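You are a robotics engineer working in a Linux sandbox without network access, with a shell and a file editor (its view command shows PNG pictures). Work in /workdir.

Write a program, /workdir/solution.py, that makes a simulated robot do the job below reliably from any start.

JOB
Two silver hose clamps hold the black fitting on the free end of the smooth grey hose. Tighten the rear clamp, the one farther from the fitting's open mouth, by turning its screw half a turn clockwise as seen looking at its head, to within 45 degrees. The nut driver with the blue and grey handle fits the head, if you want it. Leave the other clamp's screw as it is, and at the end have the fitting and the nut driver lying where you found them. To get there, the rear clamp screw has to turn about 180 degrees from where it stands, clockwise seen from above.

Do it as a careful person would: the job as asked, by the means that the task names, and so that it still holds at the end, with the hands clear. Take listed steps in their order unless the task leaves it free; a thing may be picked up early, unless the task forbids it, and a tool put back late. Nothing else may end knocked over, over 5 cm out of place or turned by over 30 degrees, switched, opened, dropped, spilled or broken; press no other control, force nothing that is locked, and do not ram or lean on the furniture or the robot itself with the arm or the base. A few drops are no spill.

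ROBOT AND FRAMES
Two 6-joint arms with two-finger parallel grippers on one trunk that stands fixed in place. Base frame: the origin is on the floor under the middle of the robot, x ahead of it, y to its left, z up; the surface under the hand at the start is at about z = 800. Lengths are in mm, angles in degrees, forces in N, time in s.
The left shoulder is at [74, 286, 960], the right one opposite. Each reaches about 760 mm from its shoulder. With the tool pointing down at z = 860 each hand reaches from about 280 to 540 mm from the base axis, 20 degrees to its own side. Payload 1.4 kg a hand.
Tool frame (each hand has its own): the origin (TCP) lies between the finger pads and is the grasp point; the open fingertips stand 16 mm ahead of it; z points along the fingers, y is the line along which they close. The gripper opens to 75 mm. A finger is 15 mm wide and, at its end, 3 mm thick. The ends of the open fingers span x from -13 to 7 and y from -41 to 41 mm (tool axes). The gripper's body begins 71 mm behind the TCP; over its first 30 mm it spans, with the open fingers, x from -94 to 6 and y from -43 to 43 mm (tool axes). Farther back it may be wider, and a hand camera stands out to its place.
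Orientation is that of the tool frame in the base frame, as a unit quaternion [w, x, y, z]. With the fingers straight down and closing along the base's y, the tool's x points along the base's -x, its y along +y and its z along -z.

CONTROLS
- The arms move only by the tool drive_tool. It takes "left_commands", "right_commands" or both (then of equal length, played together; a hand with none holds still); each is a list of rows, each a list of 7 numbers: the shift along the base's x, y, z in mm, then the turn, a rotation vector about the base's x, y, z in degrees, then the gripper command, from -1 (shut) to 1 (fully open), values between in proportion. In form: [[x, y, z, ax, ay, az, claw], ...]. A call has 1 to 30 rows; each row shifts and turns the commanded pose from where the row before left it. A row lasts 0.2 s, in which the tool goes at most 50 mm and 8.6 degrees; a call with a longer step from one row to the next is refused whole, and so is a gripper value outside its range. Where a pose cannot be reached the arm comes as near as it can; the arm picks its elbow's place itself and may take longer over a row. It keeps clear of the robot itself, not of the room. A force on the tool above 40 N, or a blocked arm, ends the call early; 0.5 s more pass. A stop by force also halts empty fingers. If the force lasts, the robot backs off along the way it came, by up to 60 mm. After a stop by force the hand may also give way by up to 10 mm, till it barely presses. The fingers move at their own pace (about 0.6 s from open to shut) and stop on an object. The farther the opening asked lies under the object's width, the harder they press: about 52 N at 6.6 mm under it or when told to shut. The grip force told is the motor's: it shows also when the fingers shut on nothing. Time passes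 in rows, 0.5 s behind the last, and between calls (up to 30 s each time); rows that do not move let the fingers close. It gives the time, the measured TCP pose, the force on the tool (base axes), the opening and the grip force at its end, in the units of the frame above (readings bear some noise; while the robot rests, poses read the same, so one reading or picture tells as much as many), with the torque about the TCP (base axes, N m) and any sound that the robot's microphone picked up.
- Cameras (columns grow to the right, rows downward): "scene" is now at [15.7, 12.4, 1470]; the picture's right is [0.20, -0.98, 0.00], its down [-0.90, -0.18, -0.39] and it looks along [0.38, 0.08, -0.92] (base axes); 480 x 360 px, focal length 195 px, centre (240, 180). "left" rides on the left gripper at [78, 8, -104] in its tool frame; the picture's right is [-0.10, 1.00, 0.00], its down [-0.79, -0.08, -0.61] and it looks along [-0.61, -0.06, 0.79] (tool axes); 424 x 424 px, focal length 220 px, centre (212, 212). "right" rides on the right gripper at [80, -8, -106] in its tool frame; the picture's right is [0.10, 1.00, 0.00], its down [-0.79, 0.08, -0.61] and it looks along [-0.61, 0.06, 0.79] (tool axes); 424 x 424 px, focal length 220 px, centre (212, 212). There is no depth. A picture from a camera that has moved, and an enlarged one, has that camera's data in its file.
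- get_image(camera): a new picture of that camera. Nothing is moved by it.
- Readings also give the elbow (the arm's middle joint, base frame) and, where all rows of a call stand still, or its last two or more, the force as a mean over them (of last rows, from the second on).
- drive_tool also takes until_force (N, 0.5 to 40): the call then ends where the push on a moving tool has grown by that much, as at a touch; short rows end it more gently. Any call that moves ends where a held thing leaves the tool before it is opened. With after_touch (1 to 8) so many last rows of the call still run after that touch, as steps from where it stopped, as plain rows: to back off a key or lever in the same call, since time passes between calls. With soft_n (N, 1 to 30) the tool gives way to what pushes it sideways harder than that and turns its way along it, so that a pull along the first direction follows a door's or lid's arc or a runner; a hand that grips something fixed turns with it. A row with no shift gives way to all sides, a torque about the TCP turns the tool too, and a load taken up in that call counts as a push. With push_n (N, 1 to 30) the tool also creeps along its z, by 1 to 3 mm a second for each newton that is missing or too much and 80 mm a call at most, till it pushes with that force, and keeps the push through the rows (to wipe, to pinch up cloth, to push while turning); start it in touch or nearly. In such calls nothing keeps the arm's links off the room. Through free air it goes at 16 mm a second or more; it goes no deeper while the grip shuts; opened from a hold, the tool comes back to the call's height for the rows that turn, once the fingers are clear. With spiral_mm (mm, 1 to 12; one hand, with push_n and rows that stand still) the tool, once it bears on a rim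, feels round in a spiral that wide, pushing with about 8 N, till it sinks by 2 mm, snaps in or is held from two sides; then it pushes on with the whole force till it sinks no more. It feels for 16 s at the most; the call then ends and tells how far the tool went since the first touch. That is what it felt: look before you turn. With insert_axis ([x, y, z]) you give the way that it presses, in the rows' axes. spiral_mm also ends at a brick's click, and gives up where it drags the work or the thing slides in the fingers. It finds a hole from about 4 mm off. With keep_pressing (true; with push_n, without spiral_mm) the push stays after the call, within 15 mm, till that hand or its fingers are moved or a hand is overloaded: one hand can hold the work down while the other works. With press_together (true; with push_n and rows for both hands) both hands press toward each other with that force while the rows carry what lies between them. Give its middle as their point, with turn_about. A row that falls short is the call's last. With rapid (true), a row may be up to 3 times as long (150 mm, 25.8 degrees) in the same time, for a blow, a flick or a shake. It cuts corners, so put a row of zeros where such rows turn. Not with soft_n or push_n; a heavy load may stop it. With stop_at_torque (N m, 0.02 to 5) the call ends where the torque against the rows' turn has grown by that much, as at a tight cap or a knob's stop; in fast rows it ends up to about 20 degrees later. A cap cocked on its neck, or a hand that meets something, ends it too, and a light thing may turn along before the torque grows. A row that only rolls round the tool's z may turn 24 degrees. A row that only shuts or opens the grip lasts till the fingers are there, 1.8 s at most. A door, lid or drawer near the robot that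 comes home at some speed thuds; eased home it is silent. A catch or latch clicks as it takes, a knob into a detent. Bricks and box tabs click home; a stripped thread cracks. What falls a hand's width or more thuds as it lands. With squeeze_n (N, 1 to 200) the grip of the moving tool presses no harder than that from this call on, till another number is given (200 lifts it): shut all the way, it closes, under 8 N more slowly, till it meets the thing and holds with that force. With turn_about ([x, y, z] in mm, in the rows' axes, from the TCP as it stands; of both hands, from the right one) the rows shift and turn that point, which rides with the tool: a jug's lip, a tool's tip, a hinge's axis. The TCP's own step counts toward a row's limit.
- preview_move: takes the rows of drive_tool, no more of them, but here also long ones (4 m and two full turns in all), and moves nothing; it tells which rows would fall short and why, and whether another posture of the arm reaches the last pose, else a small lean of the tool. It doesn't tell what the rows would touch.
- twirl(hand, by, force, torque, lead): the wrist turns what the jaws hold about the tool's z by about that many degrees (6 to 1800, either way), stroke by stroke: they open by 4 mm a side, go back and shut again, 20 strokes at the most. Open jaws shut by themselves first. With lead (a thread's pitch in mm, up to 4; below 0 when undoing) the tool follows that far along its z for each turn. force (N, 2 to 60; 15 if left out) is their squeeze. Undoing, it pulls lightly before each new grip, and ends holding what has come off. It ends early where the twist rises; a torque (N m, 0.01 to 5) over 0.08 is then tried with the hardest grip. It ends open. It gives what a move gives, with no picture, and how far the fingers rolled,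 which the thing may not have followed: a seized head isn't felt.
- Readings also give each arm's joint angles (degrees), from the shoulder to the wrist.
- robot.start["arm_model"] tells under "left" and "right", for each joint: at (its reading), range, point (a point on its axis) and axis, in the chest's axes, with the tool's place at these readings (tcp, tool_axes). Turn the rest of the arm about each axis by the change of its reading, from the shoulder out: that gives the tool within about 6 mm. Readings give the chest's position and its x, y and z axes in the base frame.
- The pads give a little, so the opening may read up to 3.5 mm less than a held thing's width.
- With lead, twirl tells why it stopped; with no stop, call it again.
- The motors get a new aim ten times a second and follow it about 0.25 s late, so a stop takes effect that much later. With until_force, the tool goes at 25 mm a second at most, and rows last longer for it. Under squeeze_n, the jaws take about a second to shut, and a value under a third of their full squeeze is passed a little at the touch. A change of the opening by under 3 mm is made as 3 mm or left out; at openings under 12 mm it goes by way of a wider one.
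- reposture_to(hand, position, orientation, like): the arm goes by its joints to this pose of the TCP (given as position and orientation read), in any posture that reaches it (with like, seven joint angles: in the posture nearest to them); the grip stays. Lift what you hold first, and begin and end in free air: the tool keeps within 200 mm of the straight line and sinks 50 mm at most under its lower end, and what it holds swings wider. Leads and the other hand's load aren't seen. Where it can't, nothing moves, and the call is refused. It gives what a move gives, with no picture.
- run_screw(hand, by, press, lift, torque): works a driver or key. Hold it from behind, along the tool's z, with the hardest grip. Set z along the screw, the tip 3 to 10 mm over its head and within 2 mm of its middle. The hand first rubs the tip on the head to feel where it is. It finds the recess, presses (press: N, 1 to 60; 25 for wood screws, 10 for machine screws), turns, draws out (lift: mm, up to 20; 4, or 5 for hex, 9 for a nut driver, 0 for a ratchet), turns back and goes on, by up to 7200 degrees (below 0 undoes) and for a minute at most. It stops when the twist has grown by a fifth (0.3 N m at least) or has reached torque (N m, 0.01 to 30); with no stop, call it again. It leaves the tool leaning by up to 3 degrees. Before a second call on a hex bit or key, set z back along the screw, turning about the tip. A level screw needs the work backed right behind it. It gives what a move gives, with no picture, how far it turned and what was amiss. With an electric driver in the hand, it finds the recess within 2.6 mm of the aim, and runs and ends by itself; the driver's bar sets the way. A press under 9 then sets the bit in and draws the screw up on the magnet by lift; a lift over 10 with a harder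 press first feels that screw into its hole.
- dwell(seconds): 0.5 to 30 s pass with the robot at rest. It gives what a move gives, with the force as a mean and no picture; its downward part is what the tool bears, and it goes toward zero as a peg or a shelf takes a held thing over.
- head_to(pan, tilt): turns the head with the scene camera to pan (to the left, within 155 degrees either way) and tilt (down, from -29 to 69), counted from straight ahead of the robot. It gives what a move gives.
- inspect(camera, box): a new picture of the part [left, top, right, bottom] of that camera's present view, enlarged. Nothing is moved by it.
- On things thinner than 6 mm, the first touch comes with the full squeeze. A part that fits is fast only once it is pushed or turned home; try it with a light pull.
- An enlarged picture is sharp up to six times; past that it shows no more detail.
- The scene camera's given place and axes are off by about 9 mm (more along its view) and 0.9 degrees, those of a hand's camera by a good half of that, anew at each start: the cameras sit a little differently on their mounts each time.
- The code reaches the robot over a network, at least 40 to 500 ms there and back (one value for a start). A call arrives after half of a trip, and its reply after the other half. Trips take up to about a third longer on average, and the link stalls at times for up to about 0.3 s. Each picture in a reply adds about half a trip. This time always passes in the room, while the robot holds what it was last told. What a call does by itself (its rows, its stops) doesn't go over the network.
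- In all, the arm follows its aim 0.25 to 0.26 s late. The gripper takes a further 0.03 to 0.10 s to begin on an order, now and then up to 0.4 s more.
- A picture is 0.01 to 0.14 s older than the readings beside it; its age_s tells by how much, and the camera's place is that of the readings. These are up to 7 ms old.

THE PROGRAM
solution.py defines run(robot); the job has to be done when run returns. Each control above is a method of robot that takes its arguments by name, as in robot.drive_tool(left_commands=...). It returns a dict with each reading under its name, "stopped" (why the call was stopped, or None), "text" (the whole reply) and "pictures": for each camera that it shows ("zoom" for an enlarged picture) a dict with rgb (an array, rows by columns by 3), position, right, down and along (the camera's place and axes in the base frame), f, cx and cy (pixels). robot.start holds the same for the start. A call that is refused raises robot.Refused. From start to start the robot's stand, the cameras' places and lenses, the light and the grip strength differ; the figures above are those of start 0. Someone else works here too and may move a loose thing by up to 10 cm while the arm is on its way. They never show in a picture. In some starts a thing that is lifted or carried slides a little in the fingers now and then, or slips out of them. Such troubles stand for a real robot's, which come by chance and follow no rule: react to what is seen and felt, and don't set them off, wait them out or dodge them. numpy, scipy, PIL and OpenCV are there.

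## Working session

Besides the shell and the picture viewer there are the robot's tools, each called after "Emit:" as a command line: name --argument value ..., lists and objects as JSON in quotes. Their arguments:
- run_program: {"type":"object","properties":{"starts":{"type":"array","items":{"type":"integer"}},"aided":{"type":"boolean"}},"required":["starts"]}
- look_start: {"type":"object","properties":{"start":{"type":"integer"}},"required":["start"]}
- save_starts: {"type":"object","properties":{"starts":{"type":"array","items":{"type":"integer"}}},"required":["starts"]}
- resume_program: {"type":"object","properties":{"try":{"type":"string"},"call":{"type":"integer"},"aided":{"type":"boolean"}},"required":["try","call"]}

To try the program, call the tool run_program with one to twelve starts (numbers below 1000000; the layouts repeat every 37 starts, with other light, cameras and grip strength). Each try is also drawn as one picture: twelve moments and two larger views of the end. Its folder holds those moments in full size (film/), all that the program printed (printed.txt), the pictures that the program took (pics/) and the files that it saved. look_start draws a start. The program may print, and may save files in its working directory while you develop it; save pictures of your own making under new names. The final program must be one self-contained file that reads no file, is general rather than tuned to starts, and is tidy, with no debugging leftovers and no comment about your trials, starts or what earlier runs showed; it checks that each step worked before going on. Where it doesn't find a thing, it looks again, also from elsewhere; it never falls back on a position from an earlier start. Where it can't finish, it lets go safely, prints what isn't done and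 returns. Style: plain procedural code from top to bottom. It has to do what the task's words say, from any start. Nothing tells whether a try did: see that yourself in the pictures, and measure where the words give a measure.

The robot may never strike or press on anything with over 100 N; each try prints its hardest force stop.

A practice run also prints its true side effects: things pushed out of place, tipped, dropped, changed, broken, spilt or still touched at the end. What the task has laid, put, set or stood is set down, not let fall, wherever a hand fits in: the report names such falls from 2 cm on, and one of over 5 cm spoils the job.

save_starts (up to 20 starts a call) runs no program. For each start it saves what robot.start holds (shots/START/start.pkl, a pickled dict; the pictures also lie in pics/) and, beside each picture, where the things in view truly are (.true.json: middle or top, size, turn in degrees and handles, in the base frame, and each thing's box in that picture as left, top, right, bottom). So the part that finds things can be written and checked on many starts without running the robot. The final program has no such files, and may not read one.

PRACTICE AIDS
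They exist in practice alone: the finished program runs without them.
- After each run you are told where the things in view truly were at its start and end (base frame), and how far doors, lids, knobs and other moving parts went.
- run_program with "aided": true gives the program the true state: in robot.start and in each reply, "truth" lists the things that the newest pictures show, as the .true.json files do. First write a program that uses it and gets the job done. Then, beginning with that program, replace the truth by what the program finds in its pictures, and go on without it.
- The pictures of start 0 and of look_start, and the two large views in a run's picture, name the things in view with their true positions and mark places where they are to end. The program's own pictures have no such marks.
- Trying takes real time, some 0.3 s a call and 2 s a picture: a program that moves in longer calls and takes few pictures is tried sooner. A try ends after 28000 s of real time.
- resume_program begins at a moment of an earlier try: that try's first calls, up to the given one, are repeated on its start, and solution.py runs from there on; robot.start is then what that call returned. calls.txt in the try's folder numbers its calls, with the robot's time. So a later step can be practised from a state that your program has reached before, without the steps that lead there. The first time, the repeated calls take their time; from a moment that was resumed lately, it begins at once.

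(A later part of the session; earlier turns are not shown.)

Emit:
run_program --starts '[18,19,21,22,23,25,103,5012]'

```text
start 18: the program ran to its end; ended at 133 s after 116 calls; force stops 0; side effects: none; picture: runs/017_start18/film.png
truly, at the start (base frame, mm): rear clamp screw middle [415.0, -152.0, 835.0], turned to 0.0 degrees (shut 0.0, open 1980.0); cam adapter middle [428.0, -131.0, 816.0], turned -174.0 degrees; outlet hose middle [549.0, -170.0, 851.0]; nut driver middle [350.0, 262.0, 816.0], turned 90.0 degrees; timber offcut middle [640.0, -214.0, 818.0], turned 90.0 degrees; gauge coupler first cam lever middle [509.0, 291.0, 818.0], turned to 0.0 degrees (shut 0.0, open 125.0); gauge coupler middle [532.0, 340.0, 827.0], turned -177.0 degrees; test valve lever middle [516.0, 365.0, 845.0], turned to 0.0 degrees (shut 0.0, open 90.0)
truly, at the end (base frame, mm): rear clamp screw middle [414.0, -156.0, 835.0], turned to 175.9 degrees (shut 0.0, open 1980.0); nut driver middle [350.0, 262.0, 816.0], turned 90.0 degrees; test valve lever middle [516.0, 365.0, 845.0], turned to 0.0 degrees (shut 0.0, open 90.0); front clamp screw middle [418.0, -146.0, 808.0], turned to 0.0 degrees (shut 0.0, open 720.0); cam adapter middle [427.0, -135.0, 816.0], turned -173.0 degrees; gauge coupler first cam lever middle [509.0, 291.0, 818.0], turned to 0.0 degrees (shut 0.0, open 125.0); gauge coupler middle [532.0, 340.0, 827.0], turned -177.0 degrees; outlet hose middle [549.0, -171.0, 851.0]; hose clamp middle [622.0, 411.0, 809.0], turned -170.0 degrees; clamp tray middle [650.0, 415.0, 815.0], turned 90.0 degrees; hose clamp middle [671.0, 367.0, 809.0], turned 100.0 degrees; hose clamp middle [671.0, 458.0, 809.0], turned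 -70.0 degrees; battery plug middle [585.0, 638.0, 893.0], turned 90.0 degrees; timber offcut middle [640.0, -214.0, 818.0], turned 90.0 degrees
truly, parts that move: rear clamp screw turns from 0 (shut) to 1980 (open) degrees: 0 at the start, 0 to 175.9 on the way, 175.9 at the end; gauge coupler first cam lever turns from 0 (shut) to 125 (open) degrees: 0 at the start, 0 to 0 on the way, 0 at the end; test valve lever turns from 0 (shut) to 90 (open) degrees: 0 at the start, 0 to 0 on the way, 0 at the end; front clamp screw turns from 0 (shut) to 720 (open) degrees: 0 at the start, 0 to 0 on the way, 0 at the end; pump outlet clamp screw turns from 0 (shut) to 720 (open) degrees: 630 at the start, 630 to 630 on the way, 630 at the end
The rear clamp screw is turned by 176 degrees.

start 19: the program ran to its end; ended at 142 s after 106 calls; force stops 0; side effects: none; picture: runs/017_start19/film.png
truly, at the start (base frame, mm): rear clamp screw middle [415.0, -102.0, 835.0], turned to 0.0 degrees (shut 0.0, open 1980.0); front clamp screw middle [419.0, -93.0, 808.0], turned to 0.0 degrees (shut 0.0, open 720.0); cam adapter middle [428.0, -81.0, 816.0], turned -174.0 degrees; nut driver middle [350.0, 312.0, 816.0], turned 90.0 degrees; outlet hose middle [549.0, -120.0, 851.0]; gauge coupler first cam lever middle [509.0, 341.0, 818.0], turned to 0.0 degrees (shut 0.0, open 125.0); gauge coupler middle [532.0, 390.0, 827.0], turned -177.0 degrees; test valve lever middle [516.0, 415.0, 845.0], turned to 0.0 degrees (shut 0.0, open 90.0); timber offcut middle [640.0, -164.0, 818.0], turned 90.0 degrees
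truly, at the end (base frame, mm): rear clamp screw middle [416.0, -96.0, 835.0], turned to 176.7 degrees (shut 0.0, open 1980.0); nut driver middle [350.0, 312.0, 816.0], turned 90.0 degrees; gauge coupler first cam lever middle [509.0, 341.0, 818.0], turned to 0.0 degrees (shut 0.0, open 125.0); test valve lever middle [516.0, 415.0, 845.0], turned to 0.0 degrees (shut 0.0, open 90.0); front clamp screw middle [420.0, -86.0, 808.0], turned to 0.0 degrees (shut 0.0, open 720.0); cam adapter middle [429.0, -75.0, 816.0], turned -177.0 degrees; gauge coupler middle [532.0, 390.0, 827.0], turned -177.0 degrees; outlet hose middle [549.0, -118.0, 851.0]; hose clamp middle [622.0, 461.0, 809.0], turned -170.0 degrees; clamp tray middle [650.0, 465.0, 815.0], turned 90.0 degrees; hose clamp middle [671.0, 417.0, 809.0], turned 100.0 degrees; hose clamp middle [671.0, 508.0, 809.0], turned -70.0 degrees
truly, parts that move: rear clamp screw turns from 0 (shut) to 1980 (open) degrees: 0 at the start, 0 to 176.7 on the way, 176.7 at the end; front clamp screw turns from 0 (shut) to 720 (open) degrees: 0 at the start, 0 to 0 on the way, 0 at the end; gauge coupler first cam lever turns from 0 (shut) to 125 (open) degrees: 0 at the start, 0 to 0 on the way, 0 at the end; test valve lever turns from 0 (shut) to 90 (open) degrees: 0 at the start, 0 to 0 on the way, 0 at the end; pump outlet clamp screw turns from 0 (shut) to 720 (open) degrees: 630 at the start, 630 to 630 on the way, 630 at the end
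The rear clamp screw is turned by 177 degrees.

start 21: the program ran to its end; ended at 110 s after 101 calls; force stops 0; side effects: none; picture: runs/017_start21/film.png
truly, at the start (base frame, mm): rear clamp screw middle [365.0, -102.0, 835.0], turned to 0.0 degrees (shut 0.0, open 1980.0); front clamp screw middle [369.0, -93.0, 808.0], turned to 0.0 degrees (shut 0.0, open 720.0); cam adapter middle [378.0, -81.0, 816.0], turned -174.0 degrees; outlet hose middle [499.0, -120.0, 851.0]; nut driver middle [300.0, 312.0, 816.0], turned 90.0 degrees; timber offcut middle [590.0, -164.0, 818.0], turned 90.0 degrees; gauge coupler first cam lever middle [459.0, 341.0, 818.0], turned to 0.0 degrees (shut 0.0, open 125.0); gauge coupler middle [482.0, 390.0, 827.0], turned -177.0 degrees; test valve lever middle [466.0, 415.0, 845.0], turned to 0.0 degrees (shut 0.0, open 90.0); pump wire middle [691.0, -182.0, 824.0]
truly, at the end (base frame, mm): rear clamp screw middle [365.0, -99.0, 835.0], turned to 177.1 degrees (shut 0.0, open 1980.0); nut driver middle [300.0, 312.0, 816.0], turned 90.0 degrees; gauge coupler first cam lever middle [459.0, 341.0, 818.0], turned to 0.0 degrees (shut 0.0, open 125.0); test valve lever middle [466.0, 415.0, 845.0], turned to 0.0 degrees (shut 0.0, open 90.0); cam adapter middle [379.0, -78.0, 816.0], turned -176.0 degrees; front clamp screw middle [370.0, -90.0, 808.0], turned to 0.0 degrees (shut 0.0, open 720.0); gauge coupler middle [482.0, 390.0, 827.0], turned -177.0 degrees; outlet hose middle [499.0, -119.0, 851.0]; hose clamp middle [572.0, 461.0, 809.0], turned -170.0 degrees; clamp tray middle [600.0, 465.0, 815.0], turned 90.0 degrees; hose clamp middle [621.0, 417.0, 809.0], turned 100.0 degrees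; hose clamp middle [621.0, 507.0, 809.0], turned -70.0 degrees; timber offcut middle [590.0, -164.0, 818.0], turned 90.0 degrees; strainer bowl middle [728.0, 405.0, 875.0], turned 90.0 degrees; battery plug middle [535.0, 688.0, 893.0], turned 90.0 degrees; supply valve lever middle [705.0, 495.0, 864.0], turned to 0.0 degrees (shut 0.0, open 90.0)
truly, parts that move: rear clamp screw turns from 0 (shut) to 1980 (open) degrees: 0 at the start, 0 to 177.1 on the way, 177.1 at the end; front clamp screw turns from 0 (shut) to 720 (open) degrees: 0 at the start, 0 to 0 on the way, 0 at the end; gauge coupler first cam lever turns from 0 (shut) to 125 (open) degrees: 0 at the start, 0 to 0 on the way, 0 at the end; test valve lever turns from 0 (shut) to 90 (open) degrees: 0 at the start, 0 to 0 on the way, 0 at the end; supply valve lever turns from 0 (shut) to 90 (open) degrees: 0 at the start, 0 to 0 on the way, 0 at the end; pump outlet clamp screw turns from 0 (shut) to 720 (open) degrees: 630 at the start, 630 to 630 on the way, 630 at the end
The rear clamp screw is turned by 178 degrees.

start 22: the program ran to its end; ended at 133 s after 112 calls; force stops 0; side effects: none; picture: runs/017_start22/film.png
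truly, at the start (base frame, mm): rear clamp screw middle [415.0, -152.0, 835.0], turned to 0.0 degrees (shut 0.0, open 1980.0); front clamp screw middle [419.0, -143.0, 808.0], turned to 0.0 degrees (shut 0.0, open 720.0); cam adapter middle [428.0, -131.0, 816.0], turned -174.0 degrees; outlet hose middle [549.0, -170.0, 851.0]; nut driver middle [350.0, 262.0, 816.0], turned 90.0 degrees; timber offcut middle [640.0, -214.0, 818.0], turned 90.0 degrees; gauge coupler first cam lever middle [509.0, 291.0, 818.0], turned to 0.0 degrees (shut 0.0, open 125.0); gauge coupler middle [532.0, 340.0, 827.0], turned -177.0 degrees; test valve lever middle [516.0, 365.0, 845.0], turned to 0.0 degrees (shut 0.0, open 90.0)
truly, at the end (base frame, mm): rear clamp screw middle [415.0, -154.0, 835.0], turned to 176.6 degrees (shut 0.0, open 1980.0); nut driver middle [350.0, 262.0, 816.0], turned 90.0 degrees; test valve lever middle [516.0, 365.0, 845.0], turned to 0.0 degrees (shut 0.0, open 90.0); gauge coupler first cam lever middle [509.0, 291.0, 818.0], turned to 0.0 degrees (shut 0.0, open 125.0); front clamp screw middle [419.0, -144.0, 808.0], turned to 0.0 degrees (shut 0.0, open 720.0); cam adapter middle [427.0, -133.0, 816.0], turned -174.0 degrees; gauge coupler middle [532.0, 340.0, 827.0], turned -177.0 degrees; outlet hose middle [549.0, -171.0, 851.0]; hose clamp middle [622.0, 411.0, 809.0], turned -170.0 degrees; clamp tray middle [650.0, 415.0, 815.0], turned 90.0 degrees; hose clamp middle [671.0, 367.0, 809.0], turned 100.0 degrees; hose clamp middle [671.0, 458.0, 809.0], turned -70.0 degrees; battery plug middle [585.0, 638.0, 893.0], turned 90.0 degrees
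truly, parts that move: rear clamp screw turns from 0 (shut) to 1980 (open) degrees: 0 at the start, 0 to 176.6 on the way, 176.6 at the end; front clamp screw turns from 0 (shut) to 720 (open) degrees: 0 at the start, 0 to 0 on the way, 0 at the end; gauge coupler first cam lever turns from 0 (shut) to 125 (open) degrees: 0 at the start, 0 to 0 on the way, 0 at the end; test valve lever turns from 0 (shut) to 90 (open) degrees: 0 at the start, 0 to 0 on the way, 0 at the end; pump outlet clamp screw turns from 0 (shut) to 720 (open) degrees: 630 at the start, 630 to 630 on the way, 630 at the end
The rear clamp screw is turned by 177 degrees.

start 23: the program ran to its end; ended at 158 s after 116 calls; force stops 0; side effects: none; picture: runs/017_start23/film.png
truly, at the start (base frame, mm): cam adapter middle [428.0, -81.0, 816.0], turned -174.0 degrees; nut driver middle [350.0, 312.0, 816.0], turned 90.0 degrees; outlet hose middle [549.0, -120.0, 851.0]; gauge coupler first cam lever middle [509.0, 341.0, 818.0], turned to 0.0 degrees (shut 0.0, open 125.0); gauge coupler second cam lever middle [560.0, 343.0, 818.0], turned to 0.0 degrees (shut 0.0, open 125.0); gauge coupler middle [532.0, 390.0, 827.0], turned -177.0 degrees; test valve lever middle [516.0, 415.0, 845.0], turned to 0.0 degrees (shut 0.0, open 90.0)
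truly, at the end (base frame, mm): rear clamp screw middle [415.0, -97.0, 835.0], turned to 176.8 degrees (shut 0.0, open 1980.0); nut driver middle [350.0, 312.0, 816.0], turned 90.0 degrees; gauge coupler first cam lever middle [509.0, 341.0, 818.0], turned to 0.0 degrees (shut 0.0, open 125.0); test valve lever middle [516.0, 415.0, 845.0], turned to 0.0 degrees (shut 0.0, open 90.0); front clamp screw middle [420.0, -87.0, 808.0], turned to 0.0 degrees (shut 0.0, open 720.0); cam adapter middle [429.0, -76.0, 816.0], turned -176.0 degrees; gauge coupler middle [532.0, 390.0, 827.0], turned -177.0 degrees; outlet hose middle [549.0, -118.0, 851.0]; hose clamp middle [622.0, 461.0, 809.0], turned -170.0 degrees; clamp tray middle [650.0, 465.0, 815.0], turned 90.0 degrees; hose clamp middle [671.0, 417.0, 809.0], turned 100.0 degrees; hose clamp middle [671.0, 508.0, 809.0], turned -70.0 degrees
truly, parts that move: gauge coupler first cam lever turns from 0 (shut) to 125 (open) degrees: 0 at the start, 0 to 0 on the way, 0 at the end; gauge coupler second cam lever turns from 0 (shut) to 125 (open) degrees: 0 at the start, 0 to 0 on the way, 0 at the end; test valve lever turns from 0 (shut) to 90 (open) degrees: 0 at the start, 0 to 0 on the way, 0 at the end; rear clamp screw turns from 0 (shut) to 1980 (open) degrees: 0 at the start, 0 to 176.8 on the way, 176.8 at the end; front clamp screw turns from 0 (shut) to 720 (open) degrees: 0 at the start, 0 to 0 on the way, 0 at the end; pump outlet clamp screw turns from 0 (shut) to 720 (open) degrees: 630 at the start, 630 to 630 on the way, 630 at the end
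The rear clamp screw is turned by 178 degrees.

start 25: the program ran to its end; ended at 128 s after 98 calls; force stops 0; side effects: none; picture: runs/017_start25/film.png
truly, at the start (base frame, mm): rear clamp screw middle [415.0, -152.0, 835.0], turned to 0.0 degrees (shut 0.0, open 1980.0); front clamp screw middle [419.0, -143.0, 808.0], turned to 0.0 degrees (shut 0.0, open 720.0); cam adapter middle [428.0, -131.0, 816.0], turned -175.0 degrees; outlet hose middle [549.0, -170.0, 851.0]; nut driver middle [350.0, 262.0, 816.0], turned 90.0 degrees; timber offcut middle [640.0, -214.0, 818.0], turned 90.0 degrees; gauge coupler first cam lever middle [509.0, 291.0, 818.0], turned to 0.0 degrees (shut 0.0, open 125.0); gauge coupler middle [532.0, 340.0, 827.0], turned -177.0 degrees; test valve lever middle [516.0, 365.0, 845.0], turned to 0.0 degrees (shut 0.0, open 90.0)
truly, at the end (base frame, mm): rear clamp screw middle [415.0, -152.0, 835.0], turned to 176.3 degrees (shut 0.0, open 1980.0); nut driver middle [350.0, 262.0, 816.0], turned 90.0 degrees; test valve lever middle [516.0, 365.0, 845.0], turned to 0.0 degrees (shut 0.0, open 90.0); gauge coupler first cam lever middle [509.0, 291.0, 818.0], turned to 0.0 degrees (shut 0.0, open 125.0); front clamp screw middle [419.0, -142.0, 808.0], turned to 0.0 degrees (shut 0.0, open 720.0); cam adapter middle [428.0, -130.0, 816.0], turned -175.0 degrees; gauge coupler middle [532.0, 340.0, 827.0], turned -177.0 degrees; dust cap first cam lever middle [549.0, 489.0, 818.0], turned to -0.0 degrees (shut 0.0, open 125.0); outlet hose middle [549.0, -170.0, 851.0]; hose clamp middle [622.0, 410.0, 809.0], turned -170.0 degrees; clamp tray middle [650.0, 415.0, 815.0], turned 90.0 degrees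; hose clamp middle [671.0, 367.0, 809.0], turned 100.0 degrees; hose clamp middle [671.0, 457.0, 809.0], turned -70.0 degrees; battery plug middle [585.0, 637.0, 893.0], turned 90.0 degrees
truly, parts that move: rear clamp screw turns from 0 (shut) to 1980 (open) degrees: 0 at the start, 0 to 176.3 on the way, 176.3 at the end; front clamp screw turns from 0 (shut) to 720 (open) degrees: 0 at the start, 0 to 0 on the way, 0 at the end; gauge coupler first cam lever turns from 0 (shut) to 125 (open) degrees: 0 at the start, 0 to 0 on the way, 0 at the end; test valve lever turns from 0 (shut) to 90 (open) degrees: 0 at the start, 0 to 0 on the way, 0 at the end; dust cap first cam lever turns from 0 (shut) to 125 (open) degrees: -0 at the start, -0 to -0 on the way, -0 at the end; pump outlet clamp screw turns from 0 (shut) to 720 (open) degrees: 630 at the start, 630 to 630 on the way, 630 at the end
The rear clamp screw is turned by 176 degrees.

start 103: the program ran to its end; ended at 114 s after 112 calls; force stops 0; side effects: none; picture: runs/017_start103/film.png
truly, at the start (base frame, mm): rear clamp screw middle [415.0, -102.0, 835.0], turned to 0.0 degrees (shut 0.0, open 1980.0); front clamp screw middle [419.0, -93.0, 808.0], turned to 0.0 degrees (shut 0.0, open 720.0); cam adapter middle [428.0, -81.0, 816.0], turned -174.0 degrees; outlet hose middle [549.0, -120.0, 851.0]; nut driver middle [350.0, 312.0, 816.0], turned 90.0 degrees; timber offcut middle [640.0, -164.0, 818.0], turned 90.0 degrees; gauge coupler first cam lever middle [509.0, 341.0, 818.0], turned to 0.0 degrees (shut 0.0, open 125.0); gauge coupler second cam lever middle [560.0, 343.0, 818.0], turned to 0.0 degrees (shut 0.0, open 125.0); gauge coupler middle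 [532.0, 390.0, 827.0], turned -177.0 degrees; test valve lever middle [516.0, 415.0, 845.0], turned to 0.0 degrees (shut 0.0, open 90.0)
truly, at the end (base frame, mm): rear clamp screw middle [415.0, -101.0, 835.0], turned to 175.4 degrees (shut 0.0, open 1980.0); nut driver middle [350.0, 312.0, 816.0], turned 90.0 degrees; gauge coupler first cam lever middle [509.0, 341.0, 818.0], turned to 0.0 degrees (shut 0.0, open 125.0); test valve lever middle [516.0, 415.0, 845.0], turned to 0.0 degrees (shut 0.0, open 90.0); front clamp screw middle [419.0, -91.0, 808.0], turned to 0.0 degrees (shut 0.0, open 720.0); cam adapter middle [428.0, -80.0, 816.0], turned -175.0 degrees; gauge coupler middle [532.0, 390.0, 827.0], turned -177.0 degrees; outlet hose middle [549.0, -119.0, 851.0]; hose clamp middle [622.0, 461.0, 809.0], turned -170.0 degrees; clamp tray middle [650.0, 465.0, 815.0], turned 90.0 degrees; hose clamp middle [671.0, 417.0, 809.0], turned 100.0 degrees; hose clamp middle [671.0, 508.0, 809.0], turned -70.0 degrees
truly, parts that move: rear clamp screw turns from 0 (shut) to 1980 (open) degrees: 0 at the start, 0 to 175.4 on the way, 175.4 at the end; front clamp screw turns from 0 (shut) to 720 (open) degrees: 0 at the start, 0 to 0 on the way, 0 at the end; gauge coupler first cam lever turns from 0 (shut) to 125 (open) degrees: 0 at the start, 0 to 0 on the way, 0 at the end; gauge coupler second cam lever turns from 0 (shut) to 125 (open) degrees: 0 at the start, 0 to 0 on the way, 0 at the end; test valve lever turns from 0 (shut) to 90 (open) degrees: 0 at the start, 0 to 0 on the way, 0 at the end; pump outlet clamp screw turns from 0 (shut) to 720 (open) degrees: 630 at the start, 630 to 630 on the way, 630 at the end
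The rear clamp screw is turned by 176 degrees.

start 5012: the program ran to its end; ended at 112 s after 108 calls; force stops 0; side effects: none; picture: runs/017_start5012/film.png
truly, at the start (base frame, mm): rear clamp screw middle [365.0, -102.0, 835.0], turned to 0.0 degrees (shut 0.0, open 1980.0); front clamp screw middle [369.0, -93.0, 808.0], turned to 0.0 degrees (shut 0.0, open 720.0); cam adapter middle [378.0, -81.0, 816.0], turned -174.0 degrees; outlet hose middle [499.0, -120.0, 851.0]; nut driver middle [300.0, 312.0, 816.0], turned 90.0 degrees; timber offcut middle [590.0, -164.0, 818.0], turned 90.0 degrees; gauge coupler first cam lever middle [459.0, 341.0, 818.0], turned to 0.0 degrees (shut 0.0, open 125.0); gauge coupler second cam lever middle [510.0, 343.0, 818.0], turned to 0.0 degrees (shut 0.0, open 125.0); gauge coupler middle [482.0, 390.0, 827.0], turned -177.0 degrees; test valve lever middle [466.0, 415.0, 845.0], turned to 0.0 degrees (shut 0.0, open 90.0); pump wire middle [691.0, -182.0, 824.0]
truly, at the end (base frame, mm): rear clamp screw middle [365.0, -97.0, 835.0], turned to 177.4 degrees (shut 0.0, open 1980.0); nut driver middle [300.0, 312.0, 816.0], turned 90.0 degrees; gauge coupler first cam lever middle [459.0, 341.0, 818.0], turned to 0.0 degrees (shut 0.0, open 125.0); test valve lever middle [466.0, 415.0, 845.0], turned to 0.0 degrees (shut 0.0, open 90.0); cam adapter middle [379.0, -76.0, 816.0], turned -176.0 degrees; front clamp screw middle [370.0, -87.0, 808.0], turned to 0.0 degrees (shut 0.0, open 720.0); gauge coupler middle [482.0, 390.0, 827.0], turned -177.0 degrees; gauge coupler second cam lever middle [510.0, 343.0, 818.0], turned to 0.0 degrees (shut 0.0, open 125.0); outlet hose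 middle [499.0, -118.0, 851.0]; hose clamp middle [572.0, 461.0, 809.0], turned -170.0 degrees; clamp tray middle [600.0, 465.0, 815.0], turned 90.0 degrees; hose clamp middle [621.0, 417.0, 809.0], turned 100.0 degrees; hose clamp middle [621.0, 507.0, 809.0], turned -70.0 degrees; timber offcut middle [590.0, -164.0, 818.0], turned 90.0 degrees; strainer bowl middle [728.0, 405.0, 875.0], turned 90.0 degrees; battery plug middle [535.0, 688.0, 893.0], turned 90.0 degrees
truly, parts that move: rear clamp screw turns from 0 (shut) to 1980 (open) degrees: 0 at the start, 0 to 177.4 on the way, 177.4 at the end; front clamp screw turns from 0 (shut) to 720 (open) degrees: 0 at the start, 0 to 0 on the way, 0 at the end; gauge coupler first cam lever turns from 0 (shut) to 125 (open) degrees: 0 at the start, 0 to 0 on the way, 0 at the end; gauge coupler second cam lever turns from 0 (shut) to 125 (open) degrees: 0 at the start, 0 to 0 on the way, 0 at the end; test valve lever turns from 0 (shut) to 90 (open) degrees: 0 at the start, 0 to 0 on the way, 0 at the end; supply valve lever turns from 0 (shut) to 90 (open) degrees: 0 at the start, 0 to 0 on the way, 0 at the end; pump outlet clamp screw turns from 0 (shut) to 720 (open) degrees: 630 at the start, 630 to 630 on the way, 630 at the end
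The rear clamp screw is turned by 177 degrees.
```

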